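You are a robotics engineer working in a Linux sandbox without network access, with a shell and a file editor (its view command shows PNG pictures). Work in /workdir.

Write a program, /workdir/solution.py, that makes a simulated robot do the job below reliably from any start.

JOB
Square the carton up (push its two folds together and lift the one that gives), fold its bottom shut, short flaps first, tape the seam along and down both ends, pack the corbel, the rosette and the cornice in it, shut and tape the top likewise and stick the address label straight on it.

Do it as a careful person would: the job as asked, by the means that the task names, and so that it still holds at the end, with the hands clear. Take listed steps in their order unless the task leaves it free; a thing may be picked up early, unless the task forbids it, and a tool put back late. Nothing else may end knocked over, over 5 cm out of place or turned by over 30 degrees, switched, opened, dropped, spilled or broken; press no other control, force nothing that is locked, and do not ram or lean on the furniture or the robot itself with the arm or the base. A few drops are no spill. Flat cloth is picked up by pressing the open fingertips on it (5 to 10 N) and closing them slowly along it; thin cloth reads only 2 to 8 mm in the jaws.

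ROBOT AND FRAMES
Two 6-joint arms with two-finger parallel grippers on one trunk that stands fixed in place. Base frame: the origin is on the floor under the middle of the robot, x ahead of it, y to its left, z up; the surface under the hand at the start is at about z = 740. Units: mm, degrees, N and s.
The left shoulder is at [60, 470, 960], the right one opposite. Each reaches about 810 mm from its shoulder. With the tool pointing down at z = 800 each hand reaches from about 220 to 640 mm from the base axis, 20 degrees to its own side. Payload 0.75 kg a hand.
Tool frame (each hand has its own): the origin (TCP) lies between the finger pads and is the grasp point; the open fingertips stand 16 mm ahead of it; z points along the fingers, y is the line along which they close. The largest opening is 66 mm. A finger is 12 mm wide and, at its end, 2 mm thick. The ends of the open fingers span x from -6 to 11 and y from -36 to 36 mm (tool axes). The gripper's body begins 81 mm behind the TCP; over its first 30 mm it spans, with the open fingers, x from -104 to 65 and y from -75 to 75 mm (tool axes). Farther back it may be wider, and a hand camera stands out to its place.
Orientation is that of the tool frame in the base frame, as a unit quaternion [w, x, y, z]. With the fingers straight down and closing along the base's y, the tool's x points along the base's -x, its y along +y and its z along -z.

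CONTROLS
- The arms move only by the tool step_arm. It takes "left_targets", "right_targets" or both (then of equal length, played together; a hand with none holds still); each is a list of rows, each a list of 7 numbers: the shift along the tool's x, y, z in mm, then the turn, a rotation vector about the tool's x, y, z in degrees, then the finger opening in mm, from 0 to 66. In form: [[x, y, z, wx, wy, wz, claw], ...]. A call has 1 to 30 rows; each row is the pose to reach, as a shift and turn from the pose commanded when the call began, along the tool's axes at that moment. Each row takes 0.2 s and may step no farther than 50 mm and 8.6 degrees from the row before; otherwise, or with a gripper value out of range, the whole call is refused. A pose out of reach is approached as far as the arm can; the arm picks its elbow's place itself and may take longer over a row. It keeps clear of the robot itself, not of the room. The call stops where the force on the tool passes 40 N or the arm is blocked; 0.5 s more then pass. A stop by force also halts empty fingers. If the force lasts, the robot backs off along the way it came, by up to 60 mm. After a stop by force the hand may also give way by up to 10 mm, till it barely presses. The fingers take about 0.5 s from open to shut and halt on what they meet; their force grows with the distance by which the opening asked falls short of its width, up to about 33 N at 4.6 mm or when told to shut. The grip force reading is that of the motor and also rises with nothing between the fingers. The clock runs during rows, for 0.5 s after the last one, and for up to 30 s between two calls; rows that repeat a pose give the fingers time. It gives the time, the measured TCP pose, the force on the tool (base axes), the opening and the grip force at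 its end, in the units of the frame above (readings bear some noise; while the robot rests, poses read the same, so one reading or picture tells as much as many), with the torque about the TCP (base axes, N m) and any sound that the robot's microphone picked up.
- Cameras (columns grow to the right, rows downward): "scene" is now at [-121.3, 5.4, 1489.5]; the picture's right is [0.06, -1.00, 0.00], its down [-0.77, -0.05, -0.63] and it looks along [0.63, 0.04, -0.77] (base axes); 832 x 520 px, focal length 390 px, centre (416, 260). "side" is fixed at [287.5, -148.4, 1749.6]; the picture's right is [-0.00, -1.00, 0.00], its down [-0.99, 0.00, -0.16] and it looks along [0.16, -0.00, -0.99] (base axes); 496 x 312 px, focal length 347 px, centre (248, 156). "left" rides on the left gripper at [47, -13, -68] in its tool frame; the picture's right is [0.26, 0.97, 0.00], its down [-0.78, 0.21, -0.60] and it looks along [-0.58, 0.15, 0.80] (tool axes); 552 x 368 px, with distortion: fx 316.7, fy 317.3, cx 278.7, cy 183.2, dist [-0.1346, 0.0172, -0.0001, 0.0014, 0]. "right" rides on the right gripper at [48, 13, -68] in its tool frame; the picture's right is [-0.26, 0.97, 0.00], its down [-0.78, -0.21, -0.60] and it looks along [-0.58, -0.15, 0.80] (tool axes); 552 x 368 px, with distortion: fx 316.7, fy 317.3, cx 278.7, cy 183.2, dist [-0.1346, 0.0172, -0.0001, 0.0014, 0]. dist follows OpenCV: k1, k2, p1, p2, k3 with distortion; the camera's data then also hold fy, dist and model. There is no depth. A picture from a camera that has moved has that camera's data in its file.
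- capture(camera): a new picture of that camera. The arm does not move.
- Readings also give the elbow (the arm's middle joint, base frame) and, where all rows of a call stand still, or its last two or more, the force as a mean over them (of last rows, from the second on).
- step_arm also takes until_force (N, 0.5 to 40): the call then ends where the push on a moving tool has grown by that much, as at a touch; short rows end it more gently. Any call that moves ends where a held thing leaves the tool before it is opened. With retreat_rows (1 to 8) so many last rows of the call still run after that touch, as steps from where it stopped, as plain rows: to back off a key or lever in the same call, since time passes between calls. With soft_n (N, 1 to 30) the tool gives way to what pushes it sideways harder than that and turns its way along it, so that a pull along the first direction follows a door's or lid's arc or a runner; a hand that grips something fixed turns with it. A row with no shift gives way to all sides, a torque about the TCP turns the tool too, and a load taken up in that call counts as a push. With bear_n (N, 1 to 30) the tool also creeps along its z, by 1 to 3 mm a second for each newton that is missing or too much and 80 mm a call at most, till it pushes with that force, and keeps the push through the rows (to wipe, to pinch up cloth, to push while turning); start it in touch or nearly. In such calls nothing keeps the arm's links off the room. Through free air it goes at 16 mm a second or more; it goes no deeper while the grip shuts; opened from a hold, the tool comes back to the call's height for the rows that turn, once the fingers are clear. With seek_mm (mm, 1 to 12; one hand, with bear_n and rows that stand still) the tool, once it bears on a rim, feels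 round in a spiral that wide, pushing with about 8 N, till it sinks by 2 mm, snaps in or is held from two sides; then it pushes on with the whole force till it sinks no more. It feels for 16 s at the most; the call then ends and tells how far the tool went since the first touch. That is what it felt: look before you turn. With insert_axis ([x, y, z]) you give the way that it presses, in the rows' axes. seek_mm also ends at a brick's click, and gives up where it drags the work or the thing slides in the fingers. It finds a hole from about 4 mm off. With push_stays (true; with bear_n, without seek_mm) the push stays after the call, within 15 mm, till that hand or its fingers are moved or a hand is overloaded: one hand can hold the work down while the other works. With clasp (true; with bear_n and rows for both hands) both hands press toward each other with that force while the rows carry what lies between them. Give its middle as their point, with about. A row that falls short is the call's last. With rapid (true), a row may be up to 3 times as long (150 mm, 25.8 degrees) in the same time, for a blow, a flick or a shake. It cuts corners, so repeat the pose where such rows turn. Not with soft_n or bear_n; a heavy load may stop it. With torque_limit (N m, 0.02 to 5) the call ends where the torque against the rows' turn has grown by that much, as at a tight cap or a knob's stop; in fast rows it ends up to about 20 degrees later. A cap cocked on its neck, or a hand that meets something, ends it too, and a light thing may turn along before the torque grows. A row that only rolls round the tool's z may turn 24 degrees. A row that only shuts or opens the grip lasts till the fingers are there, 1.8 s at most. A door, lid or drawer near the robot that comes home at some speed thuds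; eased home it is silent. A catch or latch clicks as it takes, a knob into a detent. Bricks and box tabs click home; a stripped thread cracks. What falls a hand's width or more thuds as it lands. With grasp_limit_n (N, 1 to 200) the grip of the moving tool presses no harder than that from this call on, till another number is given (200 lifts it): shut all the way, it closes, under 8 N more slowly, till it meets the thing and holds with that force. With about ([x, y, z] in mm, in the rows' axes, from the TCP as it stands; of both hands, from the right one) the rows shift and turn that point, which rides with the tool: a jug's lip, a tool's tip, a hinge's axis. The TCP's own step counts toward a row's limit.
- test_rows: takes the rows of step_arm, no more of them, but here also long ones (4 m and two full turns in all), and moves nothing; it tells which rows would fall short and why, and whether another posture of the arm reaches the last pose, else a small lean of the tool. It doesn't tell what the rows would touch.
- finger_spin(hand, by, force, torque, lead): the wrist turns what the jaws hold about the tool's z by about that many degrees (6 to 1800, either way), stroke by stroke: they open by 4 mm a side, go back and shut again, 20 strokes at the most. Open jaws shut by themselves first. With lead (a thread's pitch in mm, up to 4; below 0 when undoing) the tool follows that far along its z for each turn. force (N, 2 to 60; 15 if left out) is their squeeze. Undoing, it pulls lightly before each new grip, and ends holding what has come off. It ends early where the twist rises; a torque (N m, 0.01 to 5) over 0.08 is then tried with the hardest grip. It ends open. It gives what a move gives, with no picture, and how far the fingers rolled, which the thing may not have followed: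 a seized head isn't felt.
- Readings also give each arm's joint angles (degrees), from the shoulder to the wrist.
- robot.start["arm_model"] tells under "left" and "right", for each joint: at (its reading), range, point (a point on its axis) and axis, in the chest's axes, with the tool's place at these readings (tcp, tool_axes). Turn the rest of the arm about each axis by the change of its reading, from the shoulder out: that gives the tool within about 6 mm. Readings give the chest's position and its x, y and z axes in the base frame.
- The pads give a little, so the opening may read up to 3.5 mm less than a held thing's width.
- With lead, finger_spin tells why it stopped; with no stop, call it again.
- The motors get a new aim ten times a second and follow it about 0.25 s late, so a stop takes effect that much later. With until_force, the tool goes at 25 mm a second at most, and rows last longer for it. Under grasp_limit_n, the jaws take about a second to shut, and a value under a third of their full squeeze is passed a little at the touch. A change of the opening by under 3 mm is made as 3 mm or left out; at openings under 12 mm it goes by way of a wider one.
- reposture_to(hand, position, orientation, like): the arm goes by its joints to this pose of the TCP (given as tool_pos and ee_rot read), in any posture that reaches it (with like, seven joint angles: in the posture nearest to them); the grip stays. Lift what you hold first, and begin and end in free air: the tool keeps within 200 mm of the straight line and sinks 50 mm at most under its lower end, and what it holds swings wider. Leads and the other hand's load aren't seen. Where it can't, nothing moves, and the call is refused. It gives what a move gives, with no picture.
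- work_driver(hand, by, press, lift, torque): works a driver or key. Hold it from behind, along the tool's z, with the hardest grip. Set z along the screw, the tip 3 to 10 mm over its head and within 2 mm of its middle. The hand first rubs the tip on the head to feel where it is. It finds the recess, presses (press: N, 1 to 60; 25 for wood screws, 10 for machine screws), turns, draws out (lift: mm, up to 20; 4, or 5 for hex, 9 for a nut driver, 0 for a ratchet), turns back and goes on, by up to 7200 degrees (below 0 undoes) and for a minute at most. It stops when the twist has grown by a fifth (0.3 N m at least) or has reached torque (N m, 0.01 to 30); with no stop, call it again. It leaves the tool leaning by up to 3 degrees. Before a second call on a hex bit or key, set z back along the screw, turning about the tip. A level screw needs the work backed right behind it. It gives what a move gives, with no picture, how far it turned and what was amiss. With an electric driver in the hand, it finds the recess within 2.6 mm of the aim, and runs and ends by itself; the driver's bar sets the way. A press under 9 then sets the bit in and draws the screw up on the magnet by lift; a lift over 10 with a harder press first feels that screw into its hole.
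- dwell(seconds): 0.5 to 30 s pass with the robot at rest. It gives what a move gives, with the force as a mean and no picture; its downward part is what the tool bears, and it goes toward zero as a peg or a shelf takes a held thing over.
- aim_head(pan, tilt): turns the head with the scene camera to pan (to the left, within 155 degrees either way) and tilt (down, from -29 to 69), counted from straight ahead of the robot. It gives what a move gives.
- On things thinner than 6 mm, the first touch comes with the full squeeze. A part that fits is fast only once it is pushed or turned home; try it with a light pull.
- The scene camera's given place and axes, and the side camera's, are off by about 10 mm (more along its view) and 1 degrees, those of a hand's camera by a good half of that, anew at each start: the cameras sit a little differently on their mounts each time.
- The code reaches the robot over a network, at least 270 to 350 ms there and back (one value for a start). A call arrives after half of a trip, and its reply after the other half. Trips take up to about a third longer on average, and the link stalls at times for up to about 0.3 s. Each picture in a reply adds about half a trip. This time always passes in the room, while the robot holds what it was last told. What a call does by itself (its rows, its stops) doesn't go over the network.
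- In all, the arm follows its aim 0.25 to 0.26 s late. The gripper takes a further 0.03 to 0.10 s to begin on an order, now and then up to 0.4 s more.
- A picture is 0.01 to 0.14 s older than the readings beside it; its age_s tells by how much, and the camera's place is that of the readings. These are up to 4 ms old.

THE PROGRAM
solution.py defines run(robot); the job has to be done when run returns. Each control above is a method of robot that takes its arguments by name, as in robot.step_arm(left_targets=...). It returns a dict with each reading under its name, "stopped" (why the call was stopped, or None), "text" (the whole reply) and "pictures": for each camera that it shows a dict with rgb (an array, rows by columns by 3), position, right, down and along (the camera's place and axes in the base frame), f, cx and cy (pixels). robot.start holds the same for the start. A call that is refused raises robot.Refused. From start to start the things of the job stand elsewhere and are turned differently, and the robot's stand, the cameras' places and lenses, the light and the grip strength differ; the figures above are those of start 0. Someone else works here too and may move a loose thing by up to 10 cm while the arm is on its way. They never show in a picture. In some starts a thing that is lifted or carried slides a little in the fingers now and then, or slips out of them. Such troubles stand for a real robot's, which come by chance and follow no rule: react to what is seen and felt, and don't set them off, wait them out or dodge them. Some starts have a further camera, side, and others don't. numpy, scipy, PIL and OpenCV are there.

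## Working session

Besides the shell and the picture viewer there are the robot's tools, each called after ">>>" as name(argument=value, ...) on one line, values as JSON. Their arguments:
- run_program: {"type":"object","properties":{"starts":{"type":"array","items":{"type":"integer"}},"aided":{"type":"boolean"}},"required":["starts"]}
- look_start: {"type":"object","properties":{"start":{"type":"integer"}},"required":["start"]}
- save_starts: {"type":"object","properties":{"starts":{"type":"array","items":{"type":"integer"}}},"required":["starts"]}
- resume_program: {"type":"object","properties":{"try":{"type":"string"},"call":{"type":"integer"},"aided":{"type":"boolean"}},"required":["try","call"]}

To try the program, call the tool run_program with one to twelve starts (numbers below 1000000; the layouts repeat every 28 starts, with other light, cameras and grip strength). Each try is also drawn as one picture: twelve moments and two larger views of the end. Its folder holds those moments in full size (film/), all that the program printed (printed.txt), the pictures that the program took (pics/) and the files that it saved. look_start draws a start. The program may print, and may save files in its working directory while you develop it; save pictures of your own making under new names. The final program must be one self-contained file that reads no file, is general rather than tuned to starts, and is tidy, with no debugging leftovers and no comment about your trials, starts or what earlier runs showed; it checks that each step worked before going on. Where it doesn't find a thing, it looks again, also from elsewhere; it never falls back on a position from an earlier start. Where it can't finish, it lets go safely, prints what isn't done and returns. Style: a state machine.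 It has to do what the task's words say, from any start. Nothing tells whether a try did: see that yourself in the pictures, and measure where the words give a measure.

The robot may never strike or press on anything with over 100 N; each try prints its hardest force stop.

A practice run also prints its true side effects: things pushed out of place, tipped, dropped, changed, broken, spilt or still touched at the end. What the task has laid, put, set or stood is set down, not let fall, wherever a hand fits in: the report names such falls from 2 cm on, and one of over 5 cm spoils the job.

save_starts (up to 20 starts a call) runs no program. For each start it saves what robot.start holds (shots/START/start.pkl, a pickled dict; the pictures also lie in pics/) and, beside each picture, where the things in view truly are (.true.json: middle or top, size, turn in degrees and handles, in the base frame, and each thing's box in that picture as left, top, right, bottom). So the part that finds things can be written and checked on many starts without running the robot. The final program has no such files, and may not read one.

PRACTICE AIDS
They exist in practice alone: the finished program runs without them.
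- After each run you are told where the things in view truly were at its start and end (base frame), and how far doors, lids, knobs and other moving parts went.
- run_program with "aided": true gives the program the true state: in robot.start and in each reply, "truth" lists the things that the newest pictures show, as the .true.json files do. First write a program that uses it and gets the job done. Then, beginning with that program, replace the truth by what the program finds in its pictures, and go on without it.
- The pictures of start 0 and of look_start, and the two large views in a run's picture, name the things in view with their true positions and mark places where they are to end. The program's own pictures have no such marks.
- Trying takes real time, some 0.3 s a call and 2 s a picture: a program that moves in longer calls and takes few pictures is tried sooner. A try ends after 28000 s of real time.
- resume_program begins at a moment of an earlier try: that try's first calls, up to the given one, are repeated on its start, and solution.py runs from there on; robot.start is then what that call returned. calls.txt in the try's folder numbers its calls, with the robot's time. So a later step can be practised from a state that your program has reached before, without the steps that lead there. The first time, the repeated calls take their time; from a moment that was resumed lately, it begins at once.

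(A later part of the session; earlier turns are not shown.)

```bash
cd /workdir; ls; wc -l src/*; cat final.sh; cat src/job.py
```

```text
__pycache__
final.sh
fm.sh
lg.sh
log.txt
mk.sh
pics
runs
shots
solution.py
src
src_081
src_083
src_085
src_087
src_090
src_091
st.sh
start0
tmp
v.sh
    32 src/cam.py
   206 src/dev.py
   264 src/eyes.py
   226 src/fit.py
   457 src/job.py
   492 src/job2.py
   242 src/job3.py
   156 src/kin.py
     8 src/main.py
   293 src/rig.py
    59 src/shapes.py
    87 src/space.py
   124 src/ways.py
  2646 total
#!/bin/bash
cd /workdir; cat src/kin.py src/cam.py src/space.py src/fit.py src/shapes.py src/rig.py src/eyes.py src/ways.py src/job.py src/job2.py src/job3.py src/main.py > solution.py; python3 -m py_compile solution.py


HEIGHT = {"carton": TABLE, "gun": TABLE + 29, "cornice": TABLE, "rosette": TABLE, "corbel": TABLE, "label": TABLE + 75}
SLOT = {"corbel": (0, -130), "rosette": (55, 0), "cornice": (0, 115)}
WIDTH = {"corbel": 42.0, "rosette": 52.0, "cornice": 44.0}
EMPTY = 15.0
SHIFTS = {"corbel": (0, -14, 14, -26), "rosette": (0, -8, -14), "cornice": (0, -18, 18, -34)}
# For packing each piece: the grasp's shift and lean, the fingertips' place along the carton and under its rim, their tilt.
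PACKING = {"corbel": (24, 14, 52, -60, 14), "rosette": (21, 12, -6, -70, 0), "cornice": (37, 26, -1, -63, 0)}
# The height of the carton's middle, by how far it has been turned over from standing on its top flaps.
MIDDLE = {0: TABLE + 124, 90: TABLE + 78, 180: TABLE + 51, 270: TABLE + 78}
# The angles that the flaps of an end may have, by how many of its long flaps have been folded.
FOLDS = ((UPRIGHT, (90, 0, 0, 0), (0, 90, 0, 0), (90, 90, 0, 0)), ((90, 90, 48, 0),),
         ((90, 90, 48, 0), (90, 90, 48, 48), SHUT))
LYING = pose(np.zeros(3), np.c_[-EY, EZ, -EX])
CAMERA_STAND = pose(vec(30, 0, -85))
GUN_DROOP, GUN_HEEL = 42, vec(13, 0, -29)
GUN_GRASP, GUN_HOLD = pose(vec(-192, 32, 1)), pose(vec(-195, 32, -3), from_rotvec(vec(1, -47, -3)) @ aim(180))


class Grasp:
    """A way to take a piece by its long sides: from which end, how far along it, and how askew, leant and tilted."""

    def __init__(self, hand, end, shift, askew, lean, tilt):
        self.hand, self.end, self.shift, self.askew, self.lean, self.tilt = hand, end, shift, askew, lean, tilt
        self.height = 6.0 + 32 * abs(cs(tilt)[1]) + 0.04 * lean
        self.cost = abs(askew) / 2.5 + abs(lean - 12) / 7 + abs(tilt) / 1.2 + abs(shift) / 9

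    def on(self, place):
        s, n = self.shift * vec(*cs(self.end))
        return Frame(place).tip(s, n, self.height, self.end + self.askew, self.lean, 0, self.tilt)

    def holding(self, foot, heading):
        """The tool's pose with the piece standing level at foot, the fingers leaning toward heading."""
        return Frame(placed(*foot, heading)).tip(self.shift, 0, self.height, 0, self.lean)


def opened(angle):
    """The pose, on the flat carton's place, of the lying carton whose short walls have risen by an angle."""
    c, s = cs(angle)
    return pose(vec(0, 75 - 76.5 * c, 76.5 * s)) @ LYING


def over_deck(arm, T):
    """A pose raised as far as the robot keeps its fingers from its own deck."""
    q = arm.joints(T)
    return T if q is None or T[0, 3] > 190 else raised(T, max(0.0, DECK + 8 - tip_of(forward(arm.hand, q)[0])[2]))


class Job:
    """The state machine: each state does a step, checks it and names the next state."""

    def __init__(self, robot):
        self.rig = Rig(robot)
        self.eyes = Eyes(self.rig)
        self.ways = Ways(self.rig, self.eyes)
        self.left, self.right = self.rig.left, self.rig.right
        self.state, self.failed, self.visits, self.failures = "survey", None, Counter(), Counter()
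        self.turned, self.folded, self.flaps_bent, self.gun_shelved = 0, 0, False, True
        self.packed, self.doubts = [], []
        self.ajar = self.carried = self.grasp = self.gun_home = self.gun_hold = self.feeder = self.label_grasp = None

    @property
    def upright(self):
        return self.turned == 180

    def step(self):
        """Runs one state. One that fails leads to recovery, and one that keeps failing to giving up."""
        state = self.state
        self.visits[state] += 1
        print(f"{self.rig.clock:5.0f} s: {state.replace('_', ' ')}")
        try:
            if self.visits[state] > 15:
                raise Trouble("there is no headway")
            self.state = getattr(self, state)()
        except Exception as trouble:
            self.report(trouble)
            self.failures[state] += 1
            self.failed = self.failed if state in ("recover", "give_up") else state
            self.state = "done" if state == "give_up" else "recover" if self.failures[state] < 4 else "give_up"

    def report(self, trouble):
        print(f"{self.rig.clock:5.0f} s: trouble: {trouble}")

    # Looking

    def rest(self, *hands):
        for hand in hands or SIDE:
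            if gap(self.rig.arms[hand].want, REST[hand])[0] > 30:
                self.ways.transit(hand, REST[hand], grip=66, within=8)

    def view_from(self, hand, point, back=190.0, height=950.0):
        """Holds a hand's camera where it overlooks a point."""
        heading = bearing(hand, point)
        radius = np.clip(np.hypot(*(point - shoulder(hand))[:2]) - back, 230, 470)
        self.ways.transit(hand, tip((*(shoulder(hand)[:2] + radius * vec(*cs(heading))), height), aim(heading, 14)), grip=66, within=8)

    def vantages(self):
        """Takes one picture of the table after another, from ever other places."""
        self.rest()
        for pan, tilt in ((-8, 53), (-25, 48), (10, 48), (0, 69)):
            self.rig.robot.aim_head(pan=pan, tilt=tilt)
            yield self.eyes.glance("scene")
        for hand, point, back in (("right", (560, -450), 260), ("right", (480, -150), 260), ("left", (520, 0), 260),
                                  ("left", (300, 0), 260), ("right", (90, -60), 80), ("left", (90, 60), 80)):
            self.view_from(hand, vec(*point, TABLE), back, 1000)
            yield self.eyes.glance(hand)
            self.rest()

    def find(self, *names):
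        missing = list(names)
        for name in names:
            self.eyes.forget(name)
        for _ in self.vantages():
            missing = [name for name in missing if not (self.eyes.search(name, HEIGHT[name], 720 if name in ITEMS else 800)
                                                        or name in ITEMS and self.eyes.search(name, DECK, 190))]
            if not missing:
                break
        self.rig.robot.aim_head(pan=-8, tilt=53)
        if missing:
            raise Trouble("cannot find the " + ", the ".join(missing))

    def survey(self):
        for hand in SIDE:
            if not self.eyes.calibrate(hand, Camera(self.rig.robot.start["pictures"][hand])):
                self.rest(hand)
                self.eyes.calibrate(hand, self.rig.look(hand))
        self.find(*SOUGHT)
        for hand in SIDE:
            self.view_from(hand, self.eyes.places["carton"][:3, 3])
            if "carton" not in self.eyes.look(hand, *SOUGHT):
                raise Trouble("the carton is not where it was seen")
            self.rest(hand)
        self.eyes.look("scene", *SOUGHT)
        self.gun_home, self.feeder = Frame(self.eyes.places["gun"]).T, self.eyes.places["label"]
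        self.ways.edge = Chart(self.eyes.view, TABLE, [ROBOT_DECK]).near_edge()
        self.ways.back = max([self.ways.edge + 465] + [self.eyes.places[name][0, 3] + 70 for name in ITEMS])
        return "clear_table"

    # Handling the pieces

    def choose_grasp(self, name, place, hands, shifts, leans, usable):
        grasps = [Grasp(*g) for g in itertools.product(hands, range(0, 360, 90 if name == "rosette" else 180), shifts,
                                                       (0, -7, 7, -14, 14), leans, (0, -6, 6))]
        table, *others = self.ways.obstacles(None, name)
        near, close = [[s for s in others if clearance(place[None, None, :3, 3], [s]) < d] for d in (280, 80)]
        strained = None
        for grasp in sorted(grasps, key=lambda g: g.cost):
            hand, T = grasp.hand, grasp.on(place)
            arm, poses = self.rig.arms[hand], [T, T @ CAMERA_STAND, T @ pose(-40 * EZ)]
            if clearance(apply(T, OPEN_FINGERS)[None], close) > 5 and all(at_ease(arm, P, 3.5) for P in poses[:2]) \
                    and self.ways.room(hand, [T], 66, [table], False) > 12 and self.ways.room(hand, poses, 66, near).min() > 5 \
                    and usable(grasp):
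                if all(at_ease(arm, P) for P in poses[:2]):
                    return grasp
                strained = strained or grasp
        return strained

    def sight(self, hand, name, stand):
        """Brings a hand to the pose that stand gives for a thing's place, and makes sure of that place from there."""
        for _ in range(3):
            self.ways.transit(hand, stand(self.eyes.places[name]), grip=66, within=4)
            if not self.eyes.look(hand, name):
                break
            if gap(self.rig.arms[hand].at, stand(self.eyes.places[name]))[0] < 25:
                return True
        self.find(name)
        return False

    def take(self, name, grasp):
        """Picks a piece up; False if it turns out to be elsewhere."""
        rig, hand, arm = self.rig, grasp.hand, self.rig.arms[grasp.hand]
        if not self.sight(hand, name, lambda place: grasp.on(place) @ CAMERA_STAND):
            return False
        rig.go(**{hand: grasp.on(self.eyes.places[name]) @ pose(vec(5, 0, -48))}, speed=100, within=3)
        self.eyes.look(hand, name)
        T = over_deck(arm, grasp.on(self.eyes.places[name]))
        rig.go(**{hand: T @ pose(-30 * EZ)}, speed=80, within=1)
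        stop = rig.move(**{hand: T}, speed=60, hold=1, may_stop=True) or (inv(arm.at) @ T)[2, 3] > 7
        if not stop:
            rig.settle(hand, within=3, rounds=2)
        if stop or not WIDTH[name] - 11 < rig.fingers(hand, 0) < WIDTH[name] + 8:
            rig.fingers(hand, 66)
            rig.move(**{hand: arm.want @ pose(-60 * EZ)}, speed=80)
            self.eyes.loosen(name, lying(8, 10))
            raise Trouble(f"the grip missed the {name}")
        hold = inv(grasp.holding(np.zeros(3), grasp.end))
        arm.cargo, arm.load = apply(hold, np.vstack([s.corners for s in ITEMS[name].solids])), 1.0
        self.carried, self.grasp = name, grasp
        self.eyes.forget(name)
        rig.go(**{hand: lifted(arm, arm.want, 45)}, speed=100, within=9)
        return True

    def put(self, hand, T):
        """Sets what a hand holds down at T, coming from above."""
        arm = self.rig.arms[hand]
        self.rig.go(**{hand: raised(T, 14)}, speed=90)
        self.rig.move(**{hand: over_deck(arm, T)}, speed=40, hold=1, may_stop=True)
        self.unload(arm)
        self.rig.fingers(hand, 66)

    def unload(self, arm):
        self.carried, arm.cargo, arm.load = None, np.zeros((0, 3)), 0.0

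    def parking(self, name, grasp):
        """The heading at which a hand can stand a piece in its slot on the deck; None if there is none."""
        hand = grasp.hand
        solids = [s for other, T in self.eyes.places.items() if other in ITEMS and other != name and T[2, 3] > DECK - 20
                  for s in [block((-55, 55), (-26, 26), (0, 40)).moved(T)]]
        for askew in (0, 18, -18, 34, -34, 50, -50, 66, -66):
            T = grasp.holding(vec(*SLOT[name], DECK), askew - 90 * SIDE[hand])
            poses = [T, T @ CAMERA_STAND, raised(T @ CAMERA_STAND, 100)]
            if all(at_ease(self.rig.arms[hand], P) for P in poses) and self.ways.room(hand, poses, 66, solids).min() > 10:
                return askew - 90 * SIDE[hand]
        return None

    def park(self, name, grasp):
        hand, foot = grasp.hand, vec(*SLOT[name], DECK)
        self.eyes.relax(hand)
        heading = self.parking(name, grasp) or -120 * SIDE[hand]
        T = grasp.holding(foot, heading)
        self.ways.transit(hand, lifted(self.rig.arms[hand], T, 55), within=9)
        if self.rig.arms[hand].opening < EMPTY:
            raise Trouble(f"the {name} slipped out")
        self.put(hand, T)
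        self.eyes.expect(name, placed(*foot, heading - grasp.end), lying(6, 4 + 0.6 * abs(grasp.askew)))
        self.rig.go(**{hand: [T @ pose(-50 * EZ), T @ CAMERA_STAND]}, speed=120, within=9)
        self.eyes.look(hand, name)

    def parking_grasp(self, name, place):
        return self.choose_grasp(name, place, SIDE, SHIFTS[name], (2, 8, 14, 20, 26, 32, 38, 42, 46, 50),
                                 lambda grasp: self.parking(name, grasp))

    def pusher(self, name, place, direction, length):
        """A hand, and its pose beside a piece, from which the fingertips can push it that far in a direction."""
        way, solids = vec(*cs(direction), 0), self.ways.obstacles(None)
        for aside, lean, askew, hand in itertools.product((0, -13, 13), (26, 36, 44, 50), (0, 45, -45, 90, -90), SIDE):
            line = place[:3, 3] + aside * np.cross(EZ, way) + 12 * EZ - 100 * way
            start = placed(*(line + (nearest(ITEMS[name].at(place), line, way[None])[0] - 13) * way), direction)
            arm, T = self.rig.arms[hand], Frame(start).tip(0, 0, 2, askew, lean, 0, -askew / 4.5)
            poses = [T, raised(T, 55), shifted(T, (length + 13) * way)]
            if all(at_ease(arm, P, 3) for P in poses) and self.ways.room(hand, poses[:2], 0, solids).min() > 0:
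                return hand, inv(place) @ T
        return None

    def shove(self, name):
        """Pushes a piece that no grasp fits along the table to where one does."""
        rig, place, solids = self.rig, self.eyes.places[name], self.ways.obstacles(None, name)
        corners, choices = np.vstack([s.corners for s in ITEMS[name].at(place)]) + 4 * EZ, []
        for direction, length in itertools.product(range(70, 291, 20), (30, 60)):
            way = length * vec(*cs(direction), 0)
            room = clearance(np.array([corners + way * u for u in (0.5, 1)]), solids[1:]).min()
            pusher = room > 0 and corners[:, 0].mean() + way[0] > self.ways.edge + 45 and self.pusher(name, place, direction, length)
            if pusher:
                grasp = self.parking_grasp(name, shifted(place, way))
                choices.append((0.3 * min(room, 15) - (grasp.cost if grasp else 30 + 0.1 * way[0]), way, *pusher))
        if not choices:
            raise Trouble(f"the {name} is out of reach")
        _, way, hand, stand = max(choices, key=lambda choice: choice[0])
        if not self.sight(hand, name, lambda place: raised(place @ stand, 55)):
            return
        place = self.eyes.places[name]
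        rig.go(**{hand: raised(place @ stand, 50)}, grips={hand: 0}, hold=2)
        rig.go(**{hand: place @ stand}, speed=60)
        end = shifted(place @ stand, way + 13 * unit(way))
        rig.move(**{hand: end}, speed=50, hold=1)
        rig.go(**{hand: [shifted(end, -12 * unit(way)), lifted(rig.arms[hand], end, 70)]}, speed=80, within=9)
        self.eyes.expect(name, shifted(place, 0.85 * way), lying(14, 18))
        self.rest()
        if not self.eyes.look("scene", name):
            self.find(name)

    def fetch(self, name, grasp):
        """Brings a piece to its slot on the deck or, without a grasp for it, nearer to where there is one."""
        if grasp is None:
            self.rest()
            self.shove(name)
        else:
            self.rest(self.rig.other(grasp.hand).hand)
            if self.take(name, grasp):
                self.park(name, grasp)

    def clear_table(self):
        """Stands the pieces on the robot's deck, out of the carton's way."""
        waiting = [name for name in ITEMS if self.eyes.places[name][2, 3] < DECK - 20]
        if not waiting:
            return "lay_out"
        grasps = {name: self.parking_grasp(name, self.eyes.places[name]) for name in waiting}
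        name = min(waiting, key=lambda name: grasps[name].cost if grasps[name] else 99)
        self.fetch(name, grasps[name])
        return "clear_table"

    # Squaring the carton up

    def lane(self):
        """How far to the left the carton has to be for the right hand to fit between it and the tape gun."""
        return np.clip(max(s.corners[:, 1].max() for s in GUN.at(self.eyes.places["gun"])) + 318, -125, -85)

    def lay_out(self):
        """Slides the flat carton, under the fingertips of both hands, to where there is room round it."""
        rig, eyes = self.rig, self.eyes
        self.rest()
        if "carton" not in eyes.look("scene", "carton", "gun", "label"):
            self.find("carton")
        feeder, y = FEEDER.moved(eyes.places["label"]).corners, self.lane()
        x_right = min(440, feeder[:, 0].min() - 142) if feeder[:, 1].max() > y - 195 else 440
        x_left, start = max(x_right, 432), eyes.places["carton"]
        goal = placed(max((x_left + x_right) / 2, self.ways.edge + 90), y, TABLE, math.degrees((x_right - x_left) / 360))
        if gap(start, goal)[0] < 18 and gap(start, goal)[1] < 6:
            return "square_up"
        middle = placed(min(start[0, 3], goal[0, 3]), y, TABLE, heading_of(goal))
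        places = [start] + dense([start, middle, goal], 12, 2)
        spots = {"left": vec(0, 140, 9), "right": vec(0, -110, 10.5)}
        paths = {hand: [easiest(rig.arms[hand], apply(T, spots[hand])) for T in places] for hand in SIDE}
        for hand in SIDE:
            self.ways.transit(hand, paths[hand][0] @ pose(-20 * EZ), grip=30)
        rig.drag(paths, 8)
        rig.move(raised(self.left.want, 60), raised(self.right.want, 60))
        eyes.expect("carton", goal, lying(15, 5))
        return "lay_out"

    @staticmethod
    def backing(place, n, z):
        """The left fingertips beside the flat carton's left fold."""
        return Frame(place).tip(0, 183 + n, z, -90, 38, -90)

    def square_up(self):
        """Pushes the two folds together, lifts the right one till it gives, and carries it up over its wall."""
        rig, left, right = self.rig, self.left, self.right
        stands = {"left": self.backing, "right": lambda place, n, z: Frame(place).tip(0, -183.5 - n, 3 + z, 90, 40)}
        places = {}
        for hand, stand in stands.items():
            if not self.sight(hand, "carton", lambda place: stand(place, 35, 60)):
                return "lay_out"
            places[hand] = self.eyes.places["carton"]
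        rig.go(*[stands[hand](places[hand], 10, 14) for hand in SIDE], grips={"left": 0, "right": 50}, speed=80)
        for hand in SIDE:
            rig.touch(hand, stands[hand](places[hand], 10, 3), (0, 0, -2), 15)
        across = Frame(places["left"]).vector(0, 1, 0)
        left.push, right.push = -4 * across - 3 * EZ, 4 * across
        rig.move(shifted(left.want, -4 * across), shifted(right.want, 16 * across + 0.5 * EZ), speed=25, hold=2)
        anchor, fold, held = left.want, tip_of(right.at), right.want[:3, :3]
        span = np.linalg.norm(fold - tip_of(left.at))
        for angle, force in ((0, 6), (4, 6), (8, 6), (12, 7), (12, 10), (12, 13), (13, 16), (14, 19), (15, 22)):
            c, s = cs(angle)
            right.push = force * (c * across - s * EZ)
            left.push = -right.push - 3 * EZ
            rig.move(anchor, tip(fold + 2 * across + span * ((1 - c) * across + s * EZ) - 2 * EZ, held), speed=40, hold=2,
                     may_stop=True)
            if np.linalg.norm(tip_of(right.at) - tip_of(left.at)) < span - 9:
                break
        else:
            raise Trouble("the fold does not give")
        hinge = fold + 150 * across - 4 * EZ
        for angle in (45, 60, 75, 87):
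            c, s = cs(angle)
            right.push = 5 * unit((210 + 150 * c) * across - 150 * s * EZ)
            left.push = -right.push * (1, 1, 0) - 2 * EZ
            rig.move(anchor, tip(hinge + 150 * (s * EZ - c * across), held), speed=40)
        return self.hold_open(Frame(places["left"]), anchor)

    def reopen(self):
        """Takes the raised fold of a carton that has sunk back between the open right fingers, and pushes it up again."""
        rig, left, right = self.rig, self.left, self.right

        def flat():
            return Frame(self.eyes.places["carton"] @ inv(opened(self.ajar)))

        def fork(angle, back):
            (c, s), (k, m) = cs(angle), cs(angle / 2)
            depth = 15 * k / m - back
            return flat().tip(0, depth * k - 30 - 154 * c, 3 + 153 * s - depth * m, 90, 90 - max(angle / 2, 22), 90)
        self.ways.transit("left", self.backing(flat().T, 35, 60), grip=66, within=4)
        self.eyes.align("left", "carton")
        self.ways.transit("right", fork(self.ajar, 85), grip=66, within=4)
        self.eyes.align("right", "carton")
        rig.go(self.backing(flat().T, 10, 14), fork(self.ajar, 20), grips={"left": 0, "right": 50}, speed=80)
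        rig.touch("left", self.backing(flat().T, 10, 3), (0, 0, -2), 15)
        across = flat().vector(0, 1, 0)
        anchor, left.push = shifted(left.want, -6 * across), -3 * across - 3 * EZ
        rig.move(anchor, fork(self.ajar, 10), grips={"right": 30}, speed=25, hold=2)
        for angle in np.linspace(self.ajar, 87, 5):
            c, s = cs(angle)
            right.push = 6 * unit((210 + 150 * c) * across - 150 * s * EZ)
            left.push = -right.push * (1, 1, 0) - 2 * EZ
            rig.move(anchor, fork(angle, 0), speed=40)
        return self.hold_open(flat(), anchor)

    def hold_open(self, flat, anchor):
        """Has the right hand alone hold the carton open, by bearing down on its upright wall."""
        left, right, across = self.left, self.right, flat.vector(0, 1, 0)
        right.push, left.push = 3 * across - 12 * EZ, np.zeros(3)
        self.rig.move(anchor, right.want, hold=2)
        place = placed(*(tip_of(left.at) - 183 * across)[:2], TABLE, flat.heading)
        self.rig.move(left=[shifted(anchor, 25 * across + 25 * EZ), shifted(anchor, 50 * across + 110 * EZ)], speed=70)
        self.eyes.expect("carton", place @ opened(90), lying(4, 2), carton(UPRIGHT, UPRIGHT, 1))
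        if not self.eyes.look("scene", "carton"):
            raise Trouble("the carton has not opened")
        return "wedge"

    def wedge(self):
        """Folds the first short bottom flap part way in, so that the carton cannot fall flat again."""
        rig, place = self.rig, self.eyes.places["carton"]

        def finger(angle, off):
            d, z = swing(angle, 55, off)
            return tip(apply(place, (d - 106.5, 10, 44 + z)), aim(angle / 7 - 25, 72))
        fold = [finger(angle, 3) for angle in range(0, 91, 15)]
        self.ways.transit("left", raised(finger(0, 45), 50), grip=0)
        rig.go(finger(0, 25))
        self.eyes.glance("left")
        rig.move(fold, speed=60, hold=1)
        rig.move(fold[-2:1:-1] + [finger(20, 30), raised(finger(0, 45), 60)], speed=90)
        self.right.push = np.zeros(3)
        away = Frame(place).vector(1, 0, 0)
        rig.move(right=[shifted(self.right.want, 40 * away + 20 * EZ), shifted(self.right.want, 90 * away + 90 * EZ)], speed=60)
        self.eyes.expect("carton", shifted(place, 8 * away), lying(6, 3), carton((40, 0, 0, 0), UPRIGHT, 7))
        self.rest("left")
        if not self.eyes.look("scene", "carton"):
            raise Trouble("the carton has not stayed open")
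        return "stand_up"

    def stand(self):
        """The place where the carton stands upside down to have its short flaps creased."""
        x = max(378, self.ways.edge + 62)
        return placed(x, -85 - 1.8 * (x - 378), MIDDLE[0], -65)

    def bench(self):
        """The place to shut and tape the carton."""
        x = max(378, self.ways.edge + 65)
        return placed(x, -125, MIDDLE[self.turned], -41 - 0.26 * (x - 378))

    def stand_up(self):
        """Pinches the wall that lies on top at its bottom flap and stands the carton on its other end."""
        rig, right = self.rig, self.right

        def pinch(place, back=0.0):
            lean = 90 - min(18.0, 0.25 * back)
            return tip(apply(place, (9, 75.5 + 0.12 * max(back - 80, 0), 36 + back)), aim(heading_of(place) + 90, lean, -90))
        self.ways.transit("right", pinch(self.eyes.places["carton"], 120), grip=66, within=4)
        self.eyes.align("right", "carton")
        place, goal = self.eyes.places["carton"], self.stand()
        rig.go(right=pinch(place, 105), speed=80)
        rig.go(right=[pinch(place, back) for back in (75, 50, 25, 0)], speed=80, grips={"right": 50})
        rig.fingers("right", 0)
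        start, end = tip_of(right.want), apply(goal, (9, 75.5, 36))
        h0, h1 = heading_of(place) + 90, heading_of(goal) + 90
        path = [lifted(right, tip(start + (end - start) * u, aim(h0 + (h1 - h0) * u, 90 * np.clip(1.125 - u / 0.8, 0, 1), -90)),
                       70 * math.sin(math.pi * u) ** 0.6 + 15 * u) for u in np.linspace(0, 0.999, 21)[1:]]
        right.load = 0.9
        rig.go(right=path, speed=100)
        rig.touch("right", tip(end + 3 * EZ, aim(h1, 0, -90)), (0, 0, -1.5))
        right.load = 0.0
        self.eyes.expect("carton", goal, lying(6, 3))
        if not self.eyes.look("scene", "carton"):
            raise Trouble("the carton does not stand")
        return "crease_first"
```

```bash
cd /workdir; cat src/job2.py
```

```text
    # Folding an end shut

    def rim(self):
        """Coordinates on the carton, from the level of its upper hinges."""
        return Frame(self.eyes.places["carton"], 48)

    def box(self, upper):
        """The shape of the standing carton with its upper flaps at these angles."""
        return carton(upper, SHUT if self.upright else UPRIGHT)

    def see_carton(self, upper=None, doubt=(3, 2)):
        """Makes sure that the carton stands about where it was left, and with its flaps as they are meant to be."""
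        eyes = self.eyes
        if upper:
            eyes.shapes["carton"] = self.box(upper)
        eyes.loosen("carton", lying(*doubt, 0.1))
        if not eyes.look("scene", "carton"):
            raise Trouble("the carton is not as it should be")

    def pinch_wall(self, side=-1):
        """Takes a long wall and its upright flap between the right fingers, unless they hold it already."""
        def pinch(z):
            return self.rim().tip(5, 76.5 * side, z, 90 + 90 * side)
        if self.right.grip:
            self.ways.transit("right", pinch(115), grip=66, within=4)
            self.eyes.align("right", "carton")
            self.rig.go(right=pinch(85), speed=80, within=4)
            self.rig.go(right=pinch(-10), speed=80, grips={"right": 50}, within=3)
        elif self.rim().local(tip_of(self.right.at))[2] > -6:
            self.right.push = np.zeros(3)
            self.rig.fingers("right", 20)
            self.rig.go(right=raised(self.right.at, -10 - self.rim().local(tip_of(self.right.at))[2]), speed=60, within=3)
        if self.right.grip and self.rig.fingers("right", 0) > 9:
            raise Trouble("the fingers do not pinch the wall")

    def astray(self, goal):
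        """Whether the carton stands too far from a place to be worked on there."""
        place = self.eyes.places["carton"]
        return gap(place, goal)[0] > 22 or abs(wrap(heading_of(place) - heading_of(goal), 180)) > 9

    def hold_at(self, goal, side=-1):
        """Has the right hand hold the carton by a wall, standing at goal."""
        self.pinch_wall(side)
        if self.astray(goal):
            self.swing_carton(goal, 0)
            self.see_carton()

    def swing_carton(self, goal, by):
        """Lifts the carton a little by the wall that the right hand pinches, turns it and sets it down at goal."""
        rig, start = self.rig, Frame(self.eyes.places["carton"]).T
        hold, by = inv(start) @ self.right.want, by + wrap(heading_of(goal) - heading_of(start), 180)
        path = [placed(*(start[:3, 3] + u * (goal - start)[:3, 3] * (1, 1, 0)), heading_of(start) + u * by) @ hold
                for u in np.linspace(0, 1, math.ceil(abs(by) / 7) + 2)]
        self.right.push = np.zeros(3)
        rig.go(right=[raised(T, 13) for T in path], speed=120, within=3)
        rig.touch("right", raised(path[-1], 2), (0, 0, -1.5))
        self.eyes.expect("carton", goal, lying(5, 3))

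    def spread(self, side):
        """Bends a long flap outward with the left hand, so that the short flaps pass it."""
        def finger(n, z):
            return self.rim().tip(-55, side * n, z, 0, 20)
        self.ways.transit("left", finger(30, 105), grip=0, within=4)
        self.rig.go(finger(35, 55), within=4)
        self.left.push = self.rim().vector(0, 4 * side, 0)
        self.rig.move(finger(96, 50), speed=50, hold=1)
        self.left.push = np.zeros(3)
        self.rig.move([finger(50, 55), finger(40, 105)], speed=80)

    def crease(self, n, squaring):
        """Folds the near short flap in with the left hand and nips it against its wall, so that it stays shut."""
        rig, left, right = self.rig, self.left, self.right

        def straddle(inward, z):
            return self.rim().tip(inward - 105, n, z, 0, 15, 90)

        def folding(angle, radius, off):
            inward, z = swing(angle, radius, off)
            return straddle(inward - 34, z - 13)
        if self.flaps_bent:
            self.spread(-np.sign(self.rim().local(tip_of(right.at))[1]))
        self.flaps_bent = True
        self.ways.transit("left", folding(0, 70, 45), grip=66, within=4)
        rig.go(folding(0, 50, 28))
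        for angles in ((15, 30, 45), (60, 75, 90)):
            c, s = cs(angles[-1])
            left.push, right.push = 2.5 * self.rim().vector(c, 0, -s), self.rim().vector(-squaring, 0, 0)
            rig.move([folding(angle, 46, 3) for angle in angles], right.want, speed=60)
            if gap(left.at, left.want)[0] > 20:
                raise Trouble("the short flap jams")
        left.push, right.push = -2 * EZ, np.zeros(3)
        rig.move(straddle(9, -35), right.want, speed=50)
        rig.fingers("left", 16)
        self.flaps_bent = False
        return [straddle(9, -35), straddle(9, 15), straddle(-45, 70), straddle(-85, 110)]

    def let_go(self, hand, way, opening=66):
        self.rig.arms[hand].push = np.zeros(3)
        self.rig.fingers(hand, opening)
        self.rig.move(**{hand: way}, speed=100)

    def crease_first(self):
        self.hold_at(self.stand(), 1)
        self.let_go("left", self.crease(-25, 2))
        self.swing_carton(self.stand(), -180)
        self.see_carton((0, 90, 0, 0))
        return "crease_second"

    def crease_second(self):
        self.let_go("left", self.crease(15, 1))
        self.swing_carton(self.bench(), 0)
        self.see_carton((90, 90, 0, 0))
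        return "fold_long"

    def fold_far_flap(self, s=-60.0):
        """Folds the farther long flap down with the left hand, and holds it."""
        rig, left = self.rig, self.left

        def folding(angle, radius, off):
            inward, z = swing(angle, radius, off)
            return self.rim().tip(s, 75 - inward, z, 0, 32, 0, -15)
        self.ways.transit("left", folding(0, 95, 55), grip=0, within=4)
        self.eyes.align("left", "carton")
        rig.go(folding(0, 60, 30))
        force, self.flaps_bent = 5.0, True
        for angles in ((0, 15), (30,), (45,), (60,), (75, 90)):
            way = -self.rim().vector(0, *cs(angles[-1]))
            for again in range(4):
                left.push = force * way
                rig.move([folding(angle, 61 - angle / 11, 5) for angle in angles[-1 if again else 0:]], speed=60, hold=min(again, 1))
                lag = way @ (tip_of(left.want) - tip_of(left.at))
                force = np.clip(force + 0.15 * lag, 4, 12)
                if lag < 9:
                    break
            else:
                raise Trouble("the long flap jams")
        left.push, self.folded, self.flaps_bent = -10 * EZ, max(self.folded, 1), False
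        rig.move(left.want, hold=2)

    def fold_near_flap(self, rim):
        """Folds the nearer long flap down with the right hand; the left one then takes both flaps over."""
        rig, left, right = self.rig, self.left, self.right

        def folding(angle, radius, off):
            inward, z = swing(angle, radius, off)
            return rim.tip(60, inward - 50, z, -90, 0, -90)
        rig.move(right=folding(0, 52, 12), speed=80)
        for angles in ((15, 30), (45, 60), (75, 90)):
            c, s = cs(angles[-1])
            right.push = 2.8 * rim.vector(0, c, -s)
            rig.move(right=[folding(angle, 50, 3) for angle in angles], speed=60)
            if gap(right.at, right.want)[0] > 25:
                raise Trouble("the second long flap jams")
        right.push, self.folded = -8 * EZ, 2
        rig.move(right=right.want, hold=2)
        left.push = np.zeros(3)
        rig.move(self.rim().tip(-60, 15, 18, 0, 32), speed=60)
        rig.go(self.rim().tip(-60, 0, 15, 0, 32), grips={"left": 56})
        rig.press("left", self.rim().tip(-60, 0, 5, 0, 32), 10)
        right.push = np.zeros(3)
        rig.go(right=lifted(right, shifted(right.want, rim.vector(30, 0, 0)), 60), within=9)
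        self.rest("right")
        self.see_carton(SHUT, (5, 3))

    def fold_long_flaps(self, s):
        """Folds both long flaps; the right hand, which pinches the nearer wall, holds the carton for the first."""
        self.fold_far_flap(s)
        rim = self.rim()
        rim.T = shifted(rim.T, rim.vector(0, rim.local(tip_of(self.right.at))[1] + 76.5, 0))
        self.let_go("right", raised(self.right.want, 30), 13)
        self.rig.move(right=rim.tip(50, -76, 50, -90, 0, -90), speed=100, grips={"right": 50}, hold=2)
        self.fold_near_flap(rim)
        return "tape"

    def fold_long(self):
        self.hold_at(self.bench())
        return self.fold_long_flaps(-60)

    def refold(self):
        """Presses down again the long flaps that have sprung up."""
        if self.astray(self.bench()):
            self.slide_carton(self.bench())
            self.rig.go(*[lifted(arm, arm.want, 110) for arm in (self.left, self.right)], within=9)
            self.rest("right")
        self.fold_far_flap()
        self.ways.transit("right", self.rim().tip(60, -62, 100, -90, 0, -90), grip=50, within=4)
        self.fold_near_flap(self.rim())
        return "tape"

    # Taping

    def gun_arc(self, home):
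        """The tool's poses as it tips the lying gun up about its roller: first pivoting in the fingers, then with them.

        Where the arm is at its limits, the gun is taken askew or drawn nearer meanwhile.
        """
        def poses(askew, draw):
            place = home @ placed(*GUN_GRASP[:3, 3], askew) @ pose(-GUN_GRASP[:3, 3])
            for angle in (0, 8, 16, 25, 34, GUN_DROOP, 52, 61, 70):
                held = min(angle, GUN_DROOP)
                x, y, z = [(GUN_HEEL + turn(EY, a) @ (GUN_GRASP[:3, 3] - GUN_HEEL))[k] for k, a in enumerate((held, held, angle))]
                yield place @ pose(vec(x, y, z) + vec(-draw, 0, 0.15) * (angle - held), turn(EY, angle - held) @ aim(180))
        for askew, draw in sorted(itertools.product(range(-18, 19, 2), (0, 1, 2, 3)), key=lambda way: abs(way[0]) + 3 * way[1]):
            path = list(poses(askew, draw))
            if self.right.follow(path + [raised(path[-1], 40)], self.right.joints(raised(path[0], 110)))[0] > 4:
                return path
        raise Trouble("the tape gun is out of reach")

    def take_gun(self):
        """Picks the gun up by its handle, so that it hangs from the fingers at the angle for taping."""
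        rig, right, eyes = self.rig, self.right, self.eyes
        if not any(self.sight("right", "gun", lambda place: raised(self.gun_arc(Frame(place).T)[0], 110)) for _ in range(3)):
            raise Trouble("the tape gun does not stay put")
        if self.gun_shelved and gap(self.gun_home, eyes.places["gun"])[0] > 25:
            self.gun_home = Frame(eyes.places["gun"]).T
        path = self.gun_arc(Frame(eyes.places["gun"]).T)
        rig.go(right=raised(path[0], 35), speed=100, grips={"right": 56})
        rig.go(right=path[0], speed=80, within=3)
        if not 17 < rig.fingers("right", 0, grasp_limit_n=16) < 30:
            raise Trouble("the grip missed the tape gun")
        eyes.forget("gun")
        self.gun_shelved, right.load = False, 1.5
        rig.move(right=path[1:6], speed=80, hold=1)
        rig.fingers("right", 0, grasp_limit_n=200)
        self.carried, self.gun_hold = "gun", GUN_HOLD
        right.load, right.cargo = 3.0, apply(inv(GUN_HOLD), np.vstack([s.corners for s in GUN.solids]))
        rig.move(right=path[6:] + [raised(path[-1], 40)], speed=100)

    def hold_gun(self, place):
        self.gun_hold = inv(place) @ self.right.at
        self.right.point = inv(self.gun_hold)[:3, 3]

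    def see_gun(self, doubt, sure, *sources):
        """Whether the gun shows in the right hand; it is then known better how it sits there.

        The roller's place is taken as known along the direction sure.
        """
        eyes, right = self.eyes, self.right
        place, sure = right.at @ inv(self.gun_hold), np.r_[sure, 0, 0, 0]
        spread = lever(place[:3, 3] - right.at[:3, 3]) @ along(right.at[:3, :3]) @ np.diag(doubt * vec(1, 0.7, 1, 1.2, 1.4, 1.2))
        P = spread @ spread.T
        eyes.expect("gun", place, P - np.outer(P @ sure, P @ sure) / (sure @ P @ sure + 2))
        seen = [name for source in sources for name in eyes.look(source, "carton", "gun")]
        self.hold_gun(eyes.places.pop("gun"))
        return "gun" in seen

    def tape(self):
        """Rolls the tape up the far end, along the seam and down the near end, and tears it off."""
        rig, left, right = self.rig, self.left, self.right
        line, lag, prised = vec(0, 2 + 3 * self.failures["check_tape"], 3), np.zeros(3), np.zeros(3)

        def gun(s, z, pitch):
            """The roller at a point over the seam; the gun is canted so that pressing keeps it against the hand."""
            c, k = cs(pitch)
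            axes = np.c_[(k, 0, -c), (c, 0, k), (0, -1, 0)] @ turn(EY, np.interp(pitch, (-30, 20, 60), (0, 2, 4)))
            return self.rim().T @ pose(vec(s, 0, z) + line - lag, axes) @ self.gun_hold

        def roller():
            return apply(inv(self.rim().T) @ right.at, right.point) - line

        def roll(push, *stations, **options):
            """Moves the roller, and follows how the gun swings where the push prises the fingers apart."""
            right.push = self.rim().vector(*push)
            rig.move(right=[gun(*station) for station in stations], **options)
            change = -np.sign(push[0]) * max(right.opening - shut - 0.5, 0) * vec(1.5, 9, 0) - prised
            self.hold_gun(right.at @ inv(self.gun_hold) @ pose(change))
            prised[:] += change
            return np.linalg.norm(change)

        def hover(*stations, **options):
            """Comes to rest clear of the carton, which shows how the arm sags under the gun."""
            right.push = np.zeros(3)
            rig.go(right=[gun(*station) for station in stations], **options)
            right.bound()

        def correct(shift):
            self.hold_gun(shifted(right.at @ inv(self.gun_hold), self.rim().vector(*shift)))

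        def feel(push, station):
            """Bears on a face, which tells by how much the gun gives in the fingers."""
            way = vec(1, 0, -0.5) if push[0] < 0 else unit(push)
            for _ in range(4):
                swung = roll(push, station, speed=40, hold=2)
                given = (roller() - vec(station[0], 0, station[1])) @ push / (way @ push)
                correct(-way * np.clip(given, -20, 20))
                if max(given * (way @ unit(push)), swung) < 4:
                    break
            lag[1] = np.clip(lag[1] + 0.5 * roller()[1], -15, 15)

        def steer(sure, trust):
            """Looks where the roller is on the face that it touches; trust is what counts of that along s, n and z."""
            before, axes = roller(), (right.at @ inv(self.gun_hold))[:3, :3]
            self.see_gun(2.5, self.rim().vector(*sure), "scene")
            self.hold_gun(pose(self.rim().point(*(line + before + (roller() - before) * trust)), axes))

        def lay(push, start, *stations):
            """Rolls along a face; if that is not heard to pay tape out, once more, harder and a little to the side."""
            push, usual = vec(*push), line[1]
            for again in (False, True):
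                if again:
                    off, push = -9 * unit(push)[[0, 2, 1]], push * (1.0 if prised.any() else 1.3)
                    line[1] = min(usual + 7, 15)
                    roll((0, 0, 0), *[station + off for station in (stations[-1], start)], speed=90)
                rig.sounds = []
                feel(push, start)
                roll(push, start, *stations, speed=40)
                if right.opening < EMPTY:
                    raise Trouble("the tape gun slipped out")
                if "rip" in rig.sounds:
                    return
            line[1] = usual

        def on_top(s, z=11):
            return s, z, np.interp(s, (-88, -48, -5, 35, 88), (18, 12, 6, -6, 0))

        def lay_seam(start, end):
            """Rolls along the seam in stretches; before each, a roller that has strayed is lifted back onto the seam."""
            for _ in range(math.ceil((start - end) / 45) + 2):
                lay((0, 0, -5.5), on_top(start), on_top(max(start - 55, end)))
                steer(EZ, (0.75, 0.85, 0))
                start, aside = roller()[:2]
                if abs(aside) > 7:
                    roll((0, 0, 0), on_top(start + 6, 19), speed=60, hold=1)
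                    start += 6
                if start < end + 18:
                    return start
            raise Trouble("the roller does not roll along")

        def to_edge(push, stations, beyond):
            """Rolls on till the face ends."""
            for station in stations:
                roll(push, station, speed=40, hold=1)
                if beyond(*roller()):
                    return station
            raise Trouble("the roller does not come over the edge")
        self.take_gun()
        shut = right.opening
        self.ways.transit("right", gun(150, 22, -28), within=3)
        if not self.see_gun(4, np.zeros(3), "scene", "left"):
            raise Trouble("the tape gun is not in the hand")
        hover((140, -38, -30), within=2)
        feel((-3.5, 0, 0), (121, -41, -30))
        steer(EX, (0, 1, 0.6))
        lay((-5.5, 0, 0), (121, -41, -30), (121, -6, -30))
        height = to_edge((-5.5, 0, 0), [(121, z, -32) for z in range(7, 48, 7)], lambda s, n, z: s < 106)[1]
        roll((0, 0, 0), (95, height, -28), speed=180)
        hover(on_top(99, 23), speed=100, within=5)
        feel((0, 0, -3.5), on_top(99))
        steer(EZ, (0.8, 1, 0))
        reached = lay_seam(97, 38)
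        left.push, line[1] = np.zeros(3), line[1] + 3
        rig.move(self.rim().tip(-60, 0, 28, 0, 32), speed=60)
        rig.go([self.rim().tip(-60, 50, 30, 0, 32), self.rim().tip(-55, 52, 30, -50, 55)], grips={"left": 0})
        rig.press("left", self.rim().tip(-55, 52, 13, -50, 55), 13)
        lay_seam(reached, -92)
        to_edge((0, 0, -5.5), [(s, 11, 20) for s in range(-100, -160, -8)], lambda s, n, z: s < -111 or z < 2)
        lag[:], line[1] = 0, 7 + 3 * self.failures["check_tape"]
        hover((-132, 4, 25), (-138, 0, 55), (-138, -18, 62), speed=70, within=4)
        steer(EX, (0, 1, 0.4))
        roll((0, 0, 0), (-131, -18, 62), speed=70)
        feel((3.5, 0, 0), (-121, -18, 62))
        lay((5.5, 0, 0), (-121, -18, 62), (-121, -54, 62))
        if roller()[2] > -45:
            roll((5.5, 0, 0), (-121, -64, 62), speed=40, hold=1)
        roll((0, 0, 0), (-135, -55, 55), (-170, 10, 20), (-140, 90, 0), speed=60)
        left.push, right.point = np.zeros(3), np.zeros(3)
        rig.move([raised(left.want, 15), shifted(left.want, self.rim().vector(-30, 90, 70))], speed=100)
        self.rest("left")
        self.put_gun_back()
        return "check_tape"

    def put_gun_back(self):
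        rig, right = self.rig, self.right
        self.eyes.relax("right")
        path = self.gun_arc(self.gun_home)[::-1]
        self.ways.transit("right", raised(path[0], 40), within=4)
        rig.move(right=path[:4], speed=100)
        right.load = 1.5
        rig.move(right=path[4:], speed=60, hold=1, grasp_limit_n=16)
        self.unload(right)
        rig.fingers("right", 56, grasp_limit_n=200)
        rig.go(right=raised(right.want, 110), grips={"right": 66}, within=9)
        self.eyes.expect("gun", self.gun_home, lying(8, 6))
        if not self.eyes.look("right", "gun"):
            self.find("gun")
        self.gun_shelved = gap(self.gun_home, self.eyes.places["gun"])[0] < 25

    def tape_tint(self, spots):
        """For each four spots (s, z) of the seam's line: how much more orange than the card beside it the last picture shows them."""
        view, rim = self.eyes.view, self.rim()
        points = np.array([[rim.point(s, n, z) for n in (-10, -5, 0, 5, 10, -52, -46, -40, 40, 46, 52)] for s, z in spots])
        tints = view.camera.sample(points, view.log) @ np.float32([1, 0, -1])
        tints[view.camera.sample(points, view.free) < 0.5] = np.nan
        return (tints[:, :5].mean(1) - np.fmin(tints[:, 5:8].mean(1), tints[:, 8:].mean(1))).reshape(-1, 4).mean(1)

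    def check_tape(self):
        """Looks at the seam and at both ends."""
        self.rest()
        self.see_carton(SHUT, (8, 4))
        gaps = self.tape_tint([(s, 4) for s in range(-94, 96, 4)]) < 0.2
        for hand, end in (("right", 1), ("left", -1)):
            self.ways.transit(hand, lifted(self.rig.arms[hand], self.rim().tip(205 * end, 0, 0, 90 + 90 * end), 45), within=9)
            self.eyes.align(hand, "carton")
            gaps = np.r_[gaps, self.tape_tint([(108 * end, z) for z in (-9, -13, -17, -21, -31, -33, -35, -37)]) < 0.08]
            self.rest(hand)
        if gaps.any():
            if self.failures["check_tape"] < 2:
                raise Trouble("the tape does not run all the way")
            self.doubts.append(f"the tape on the {'top' if self.upright else 'bottom'} does not look complete")
        self.failures["check_tape"] = 0
        return "take_label" if self.upright else "turn_over"

    # Turning the carton over

    @staticmethod
    def clasp(middle, heading, lean, roll=0.0, half=108.0):
        """The poses of both hands with their fingertips on the carton's ends."""
        ends, half = Frame(placed(*middle, heading)), half + 5 * cs(lean)[0]
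        return ends.tip(-half, 0, 0, 0, lean, roll), ends.tip(half, 0, 0, 180, lean, -roll)

    def carry(self, force, *stations, **options):
        """Takes both hands through clasping poses while they press toward each other."""
        way = vec(*cs(stations[-1][1]), 0)
        self.left.push, self.right.push = force * way, -force * way
        self.rig.move(*zip(*[self.clasp(*station) for station in stations]), **options)

    def stands(self):
        return self.rim().point(0, 0, -51), self.rim().heading

    def slide_carton(self, place):
        """Clasps the carton by its ends and slides it to a place."""
        arms = self.left, self.right

        def in_reach(lean, limit):
            poses = self.clasp(*self.stands(), lean, 0, 140)
            return all(margin(arm.joints(T)) > 2 and stretch(arm, T) < limit for arm, T in zip(arms, poses))
        lean = next((lean for limit in (596, 603) for lean in (35, 24, 13, 0) if in_reach(lean, limit)), 35)
        for arm, T in zip(arms, self.clasp(*self.stands(), lean, 0, 175)):
            self.ways.transit(arm.hand, lifted(arm, T, 90), grip=66, within=4)
            self.eyes.align(arm.hand, "carton")
        (start, heading), goal, turned = self.stands(), place[:3, 3] - 3 * EZ, heading_of(place)
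        self.rig.go(*[[lifted(arm, wide, 60), close] for arm, wide, close in
                      zip(arms, self.clasp(start, heading, lean, 0, 140), self.clasp(start, heading, lean, 0, 125))])
        self.carry(5, (start, heading, lean), speed=30)
        for part in np.split(np.linspace(0, 1, 13)[1:], 3):
            self.carry(5, *[(start + (goal - start) * u, heading + (turned - heading) * u, lean + (35 - lean) * u) for u in part],
                       speed=60)
        self.carry(0, (goal, turned, 35, 0, 125))
        self.eyes.expect("carton", place, lying(14, 4))
        self.see_carton()

    def turn_over(self):
        """Brings the carton square to the robot and turns it over between the hands; one on its side, by a quarter."""
        rig, clasp, carry, spot = self.rig, self.clasp, self.carry, (max(395, self.ways.edge + 85), self.lane())
        self.slide_carton(placed(*spot, MIDDLE[self.turned], -90))
        (start, heading), by = self.stands(), 90 if self.turned else 180
        turned = (self.turned + by) % 360
        rig.go(*zip(*[clasp(start + 30 * EZ, heading, lean, roll, 140)
                      for lean, roll in [(50, 0)] + [(70, -roll) for roll in range(0, by + 1, 45)]]))
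        rig.go(*clasp(start, heading, 70, -by, 123))
        carry(10, (start, heading, 70, -by), speed=30)
        top, low = vec(*spot, 925), vec(*spot, MIDDLE[turned] + 2)
        carry(10, (start + 30 * EZ, heading, 70, -by), (top, -90, 90, -by), speed=80)
        carry(10, *[(top, -90, 90, roll) for roll in range(10 - by, 1, 10)], speed=110)
        carry(10, (top, -90, 70), (low + 15 * EZ, -90, 70), speed=80)
        carry(10, (low, -90, 70), speed=30)
        carry(0, (low + 5 * EZ, -90, 70, 0, 126), speed=60)
        rig.go(*clasp(vec(*spot, TABLE + 203), -90, 60, 0, 160), within=9)
        self.eyes.expect("carton", placed(*spot, MIDDLE[turned], -90), lying(10, 4), carton(SHUT, UPRIGHT, 0, turned))
        self.eyes.glance("scene")
        if not self.eyes.spot("carton", 0.63):
            self.rest()
            return self.which_way_up()
        return self.turned_to(turned)

    def which_way_up(self):
        """Looks how far the carton has been turned over."""
        last = self.eyes.places["carton"]
        self.eyes.glance("scene")
        k = self.eyes.recognise("carton", [(placed(*last[:2, 3], height, heading_of(last)), carton(SHUT, UPRIGHT, 0, turned))
                                           for turned, height in MIDDLE.items()])
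        if k is None:
            raise Trouble("cannot make out the carton")
        return self.turned_to(list(MIDDLE)[k])

    def turned_to(self, turned):
        self.turned = turned
        if not self.upright:
            return "turn_over"
        self.folded = 0
        return "to_bench"
```

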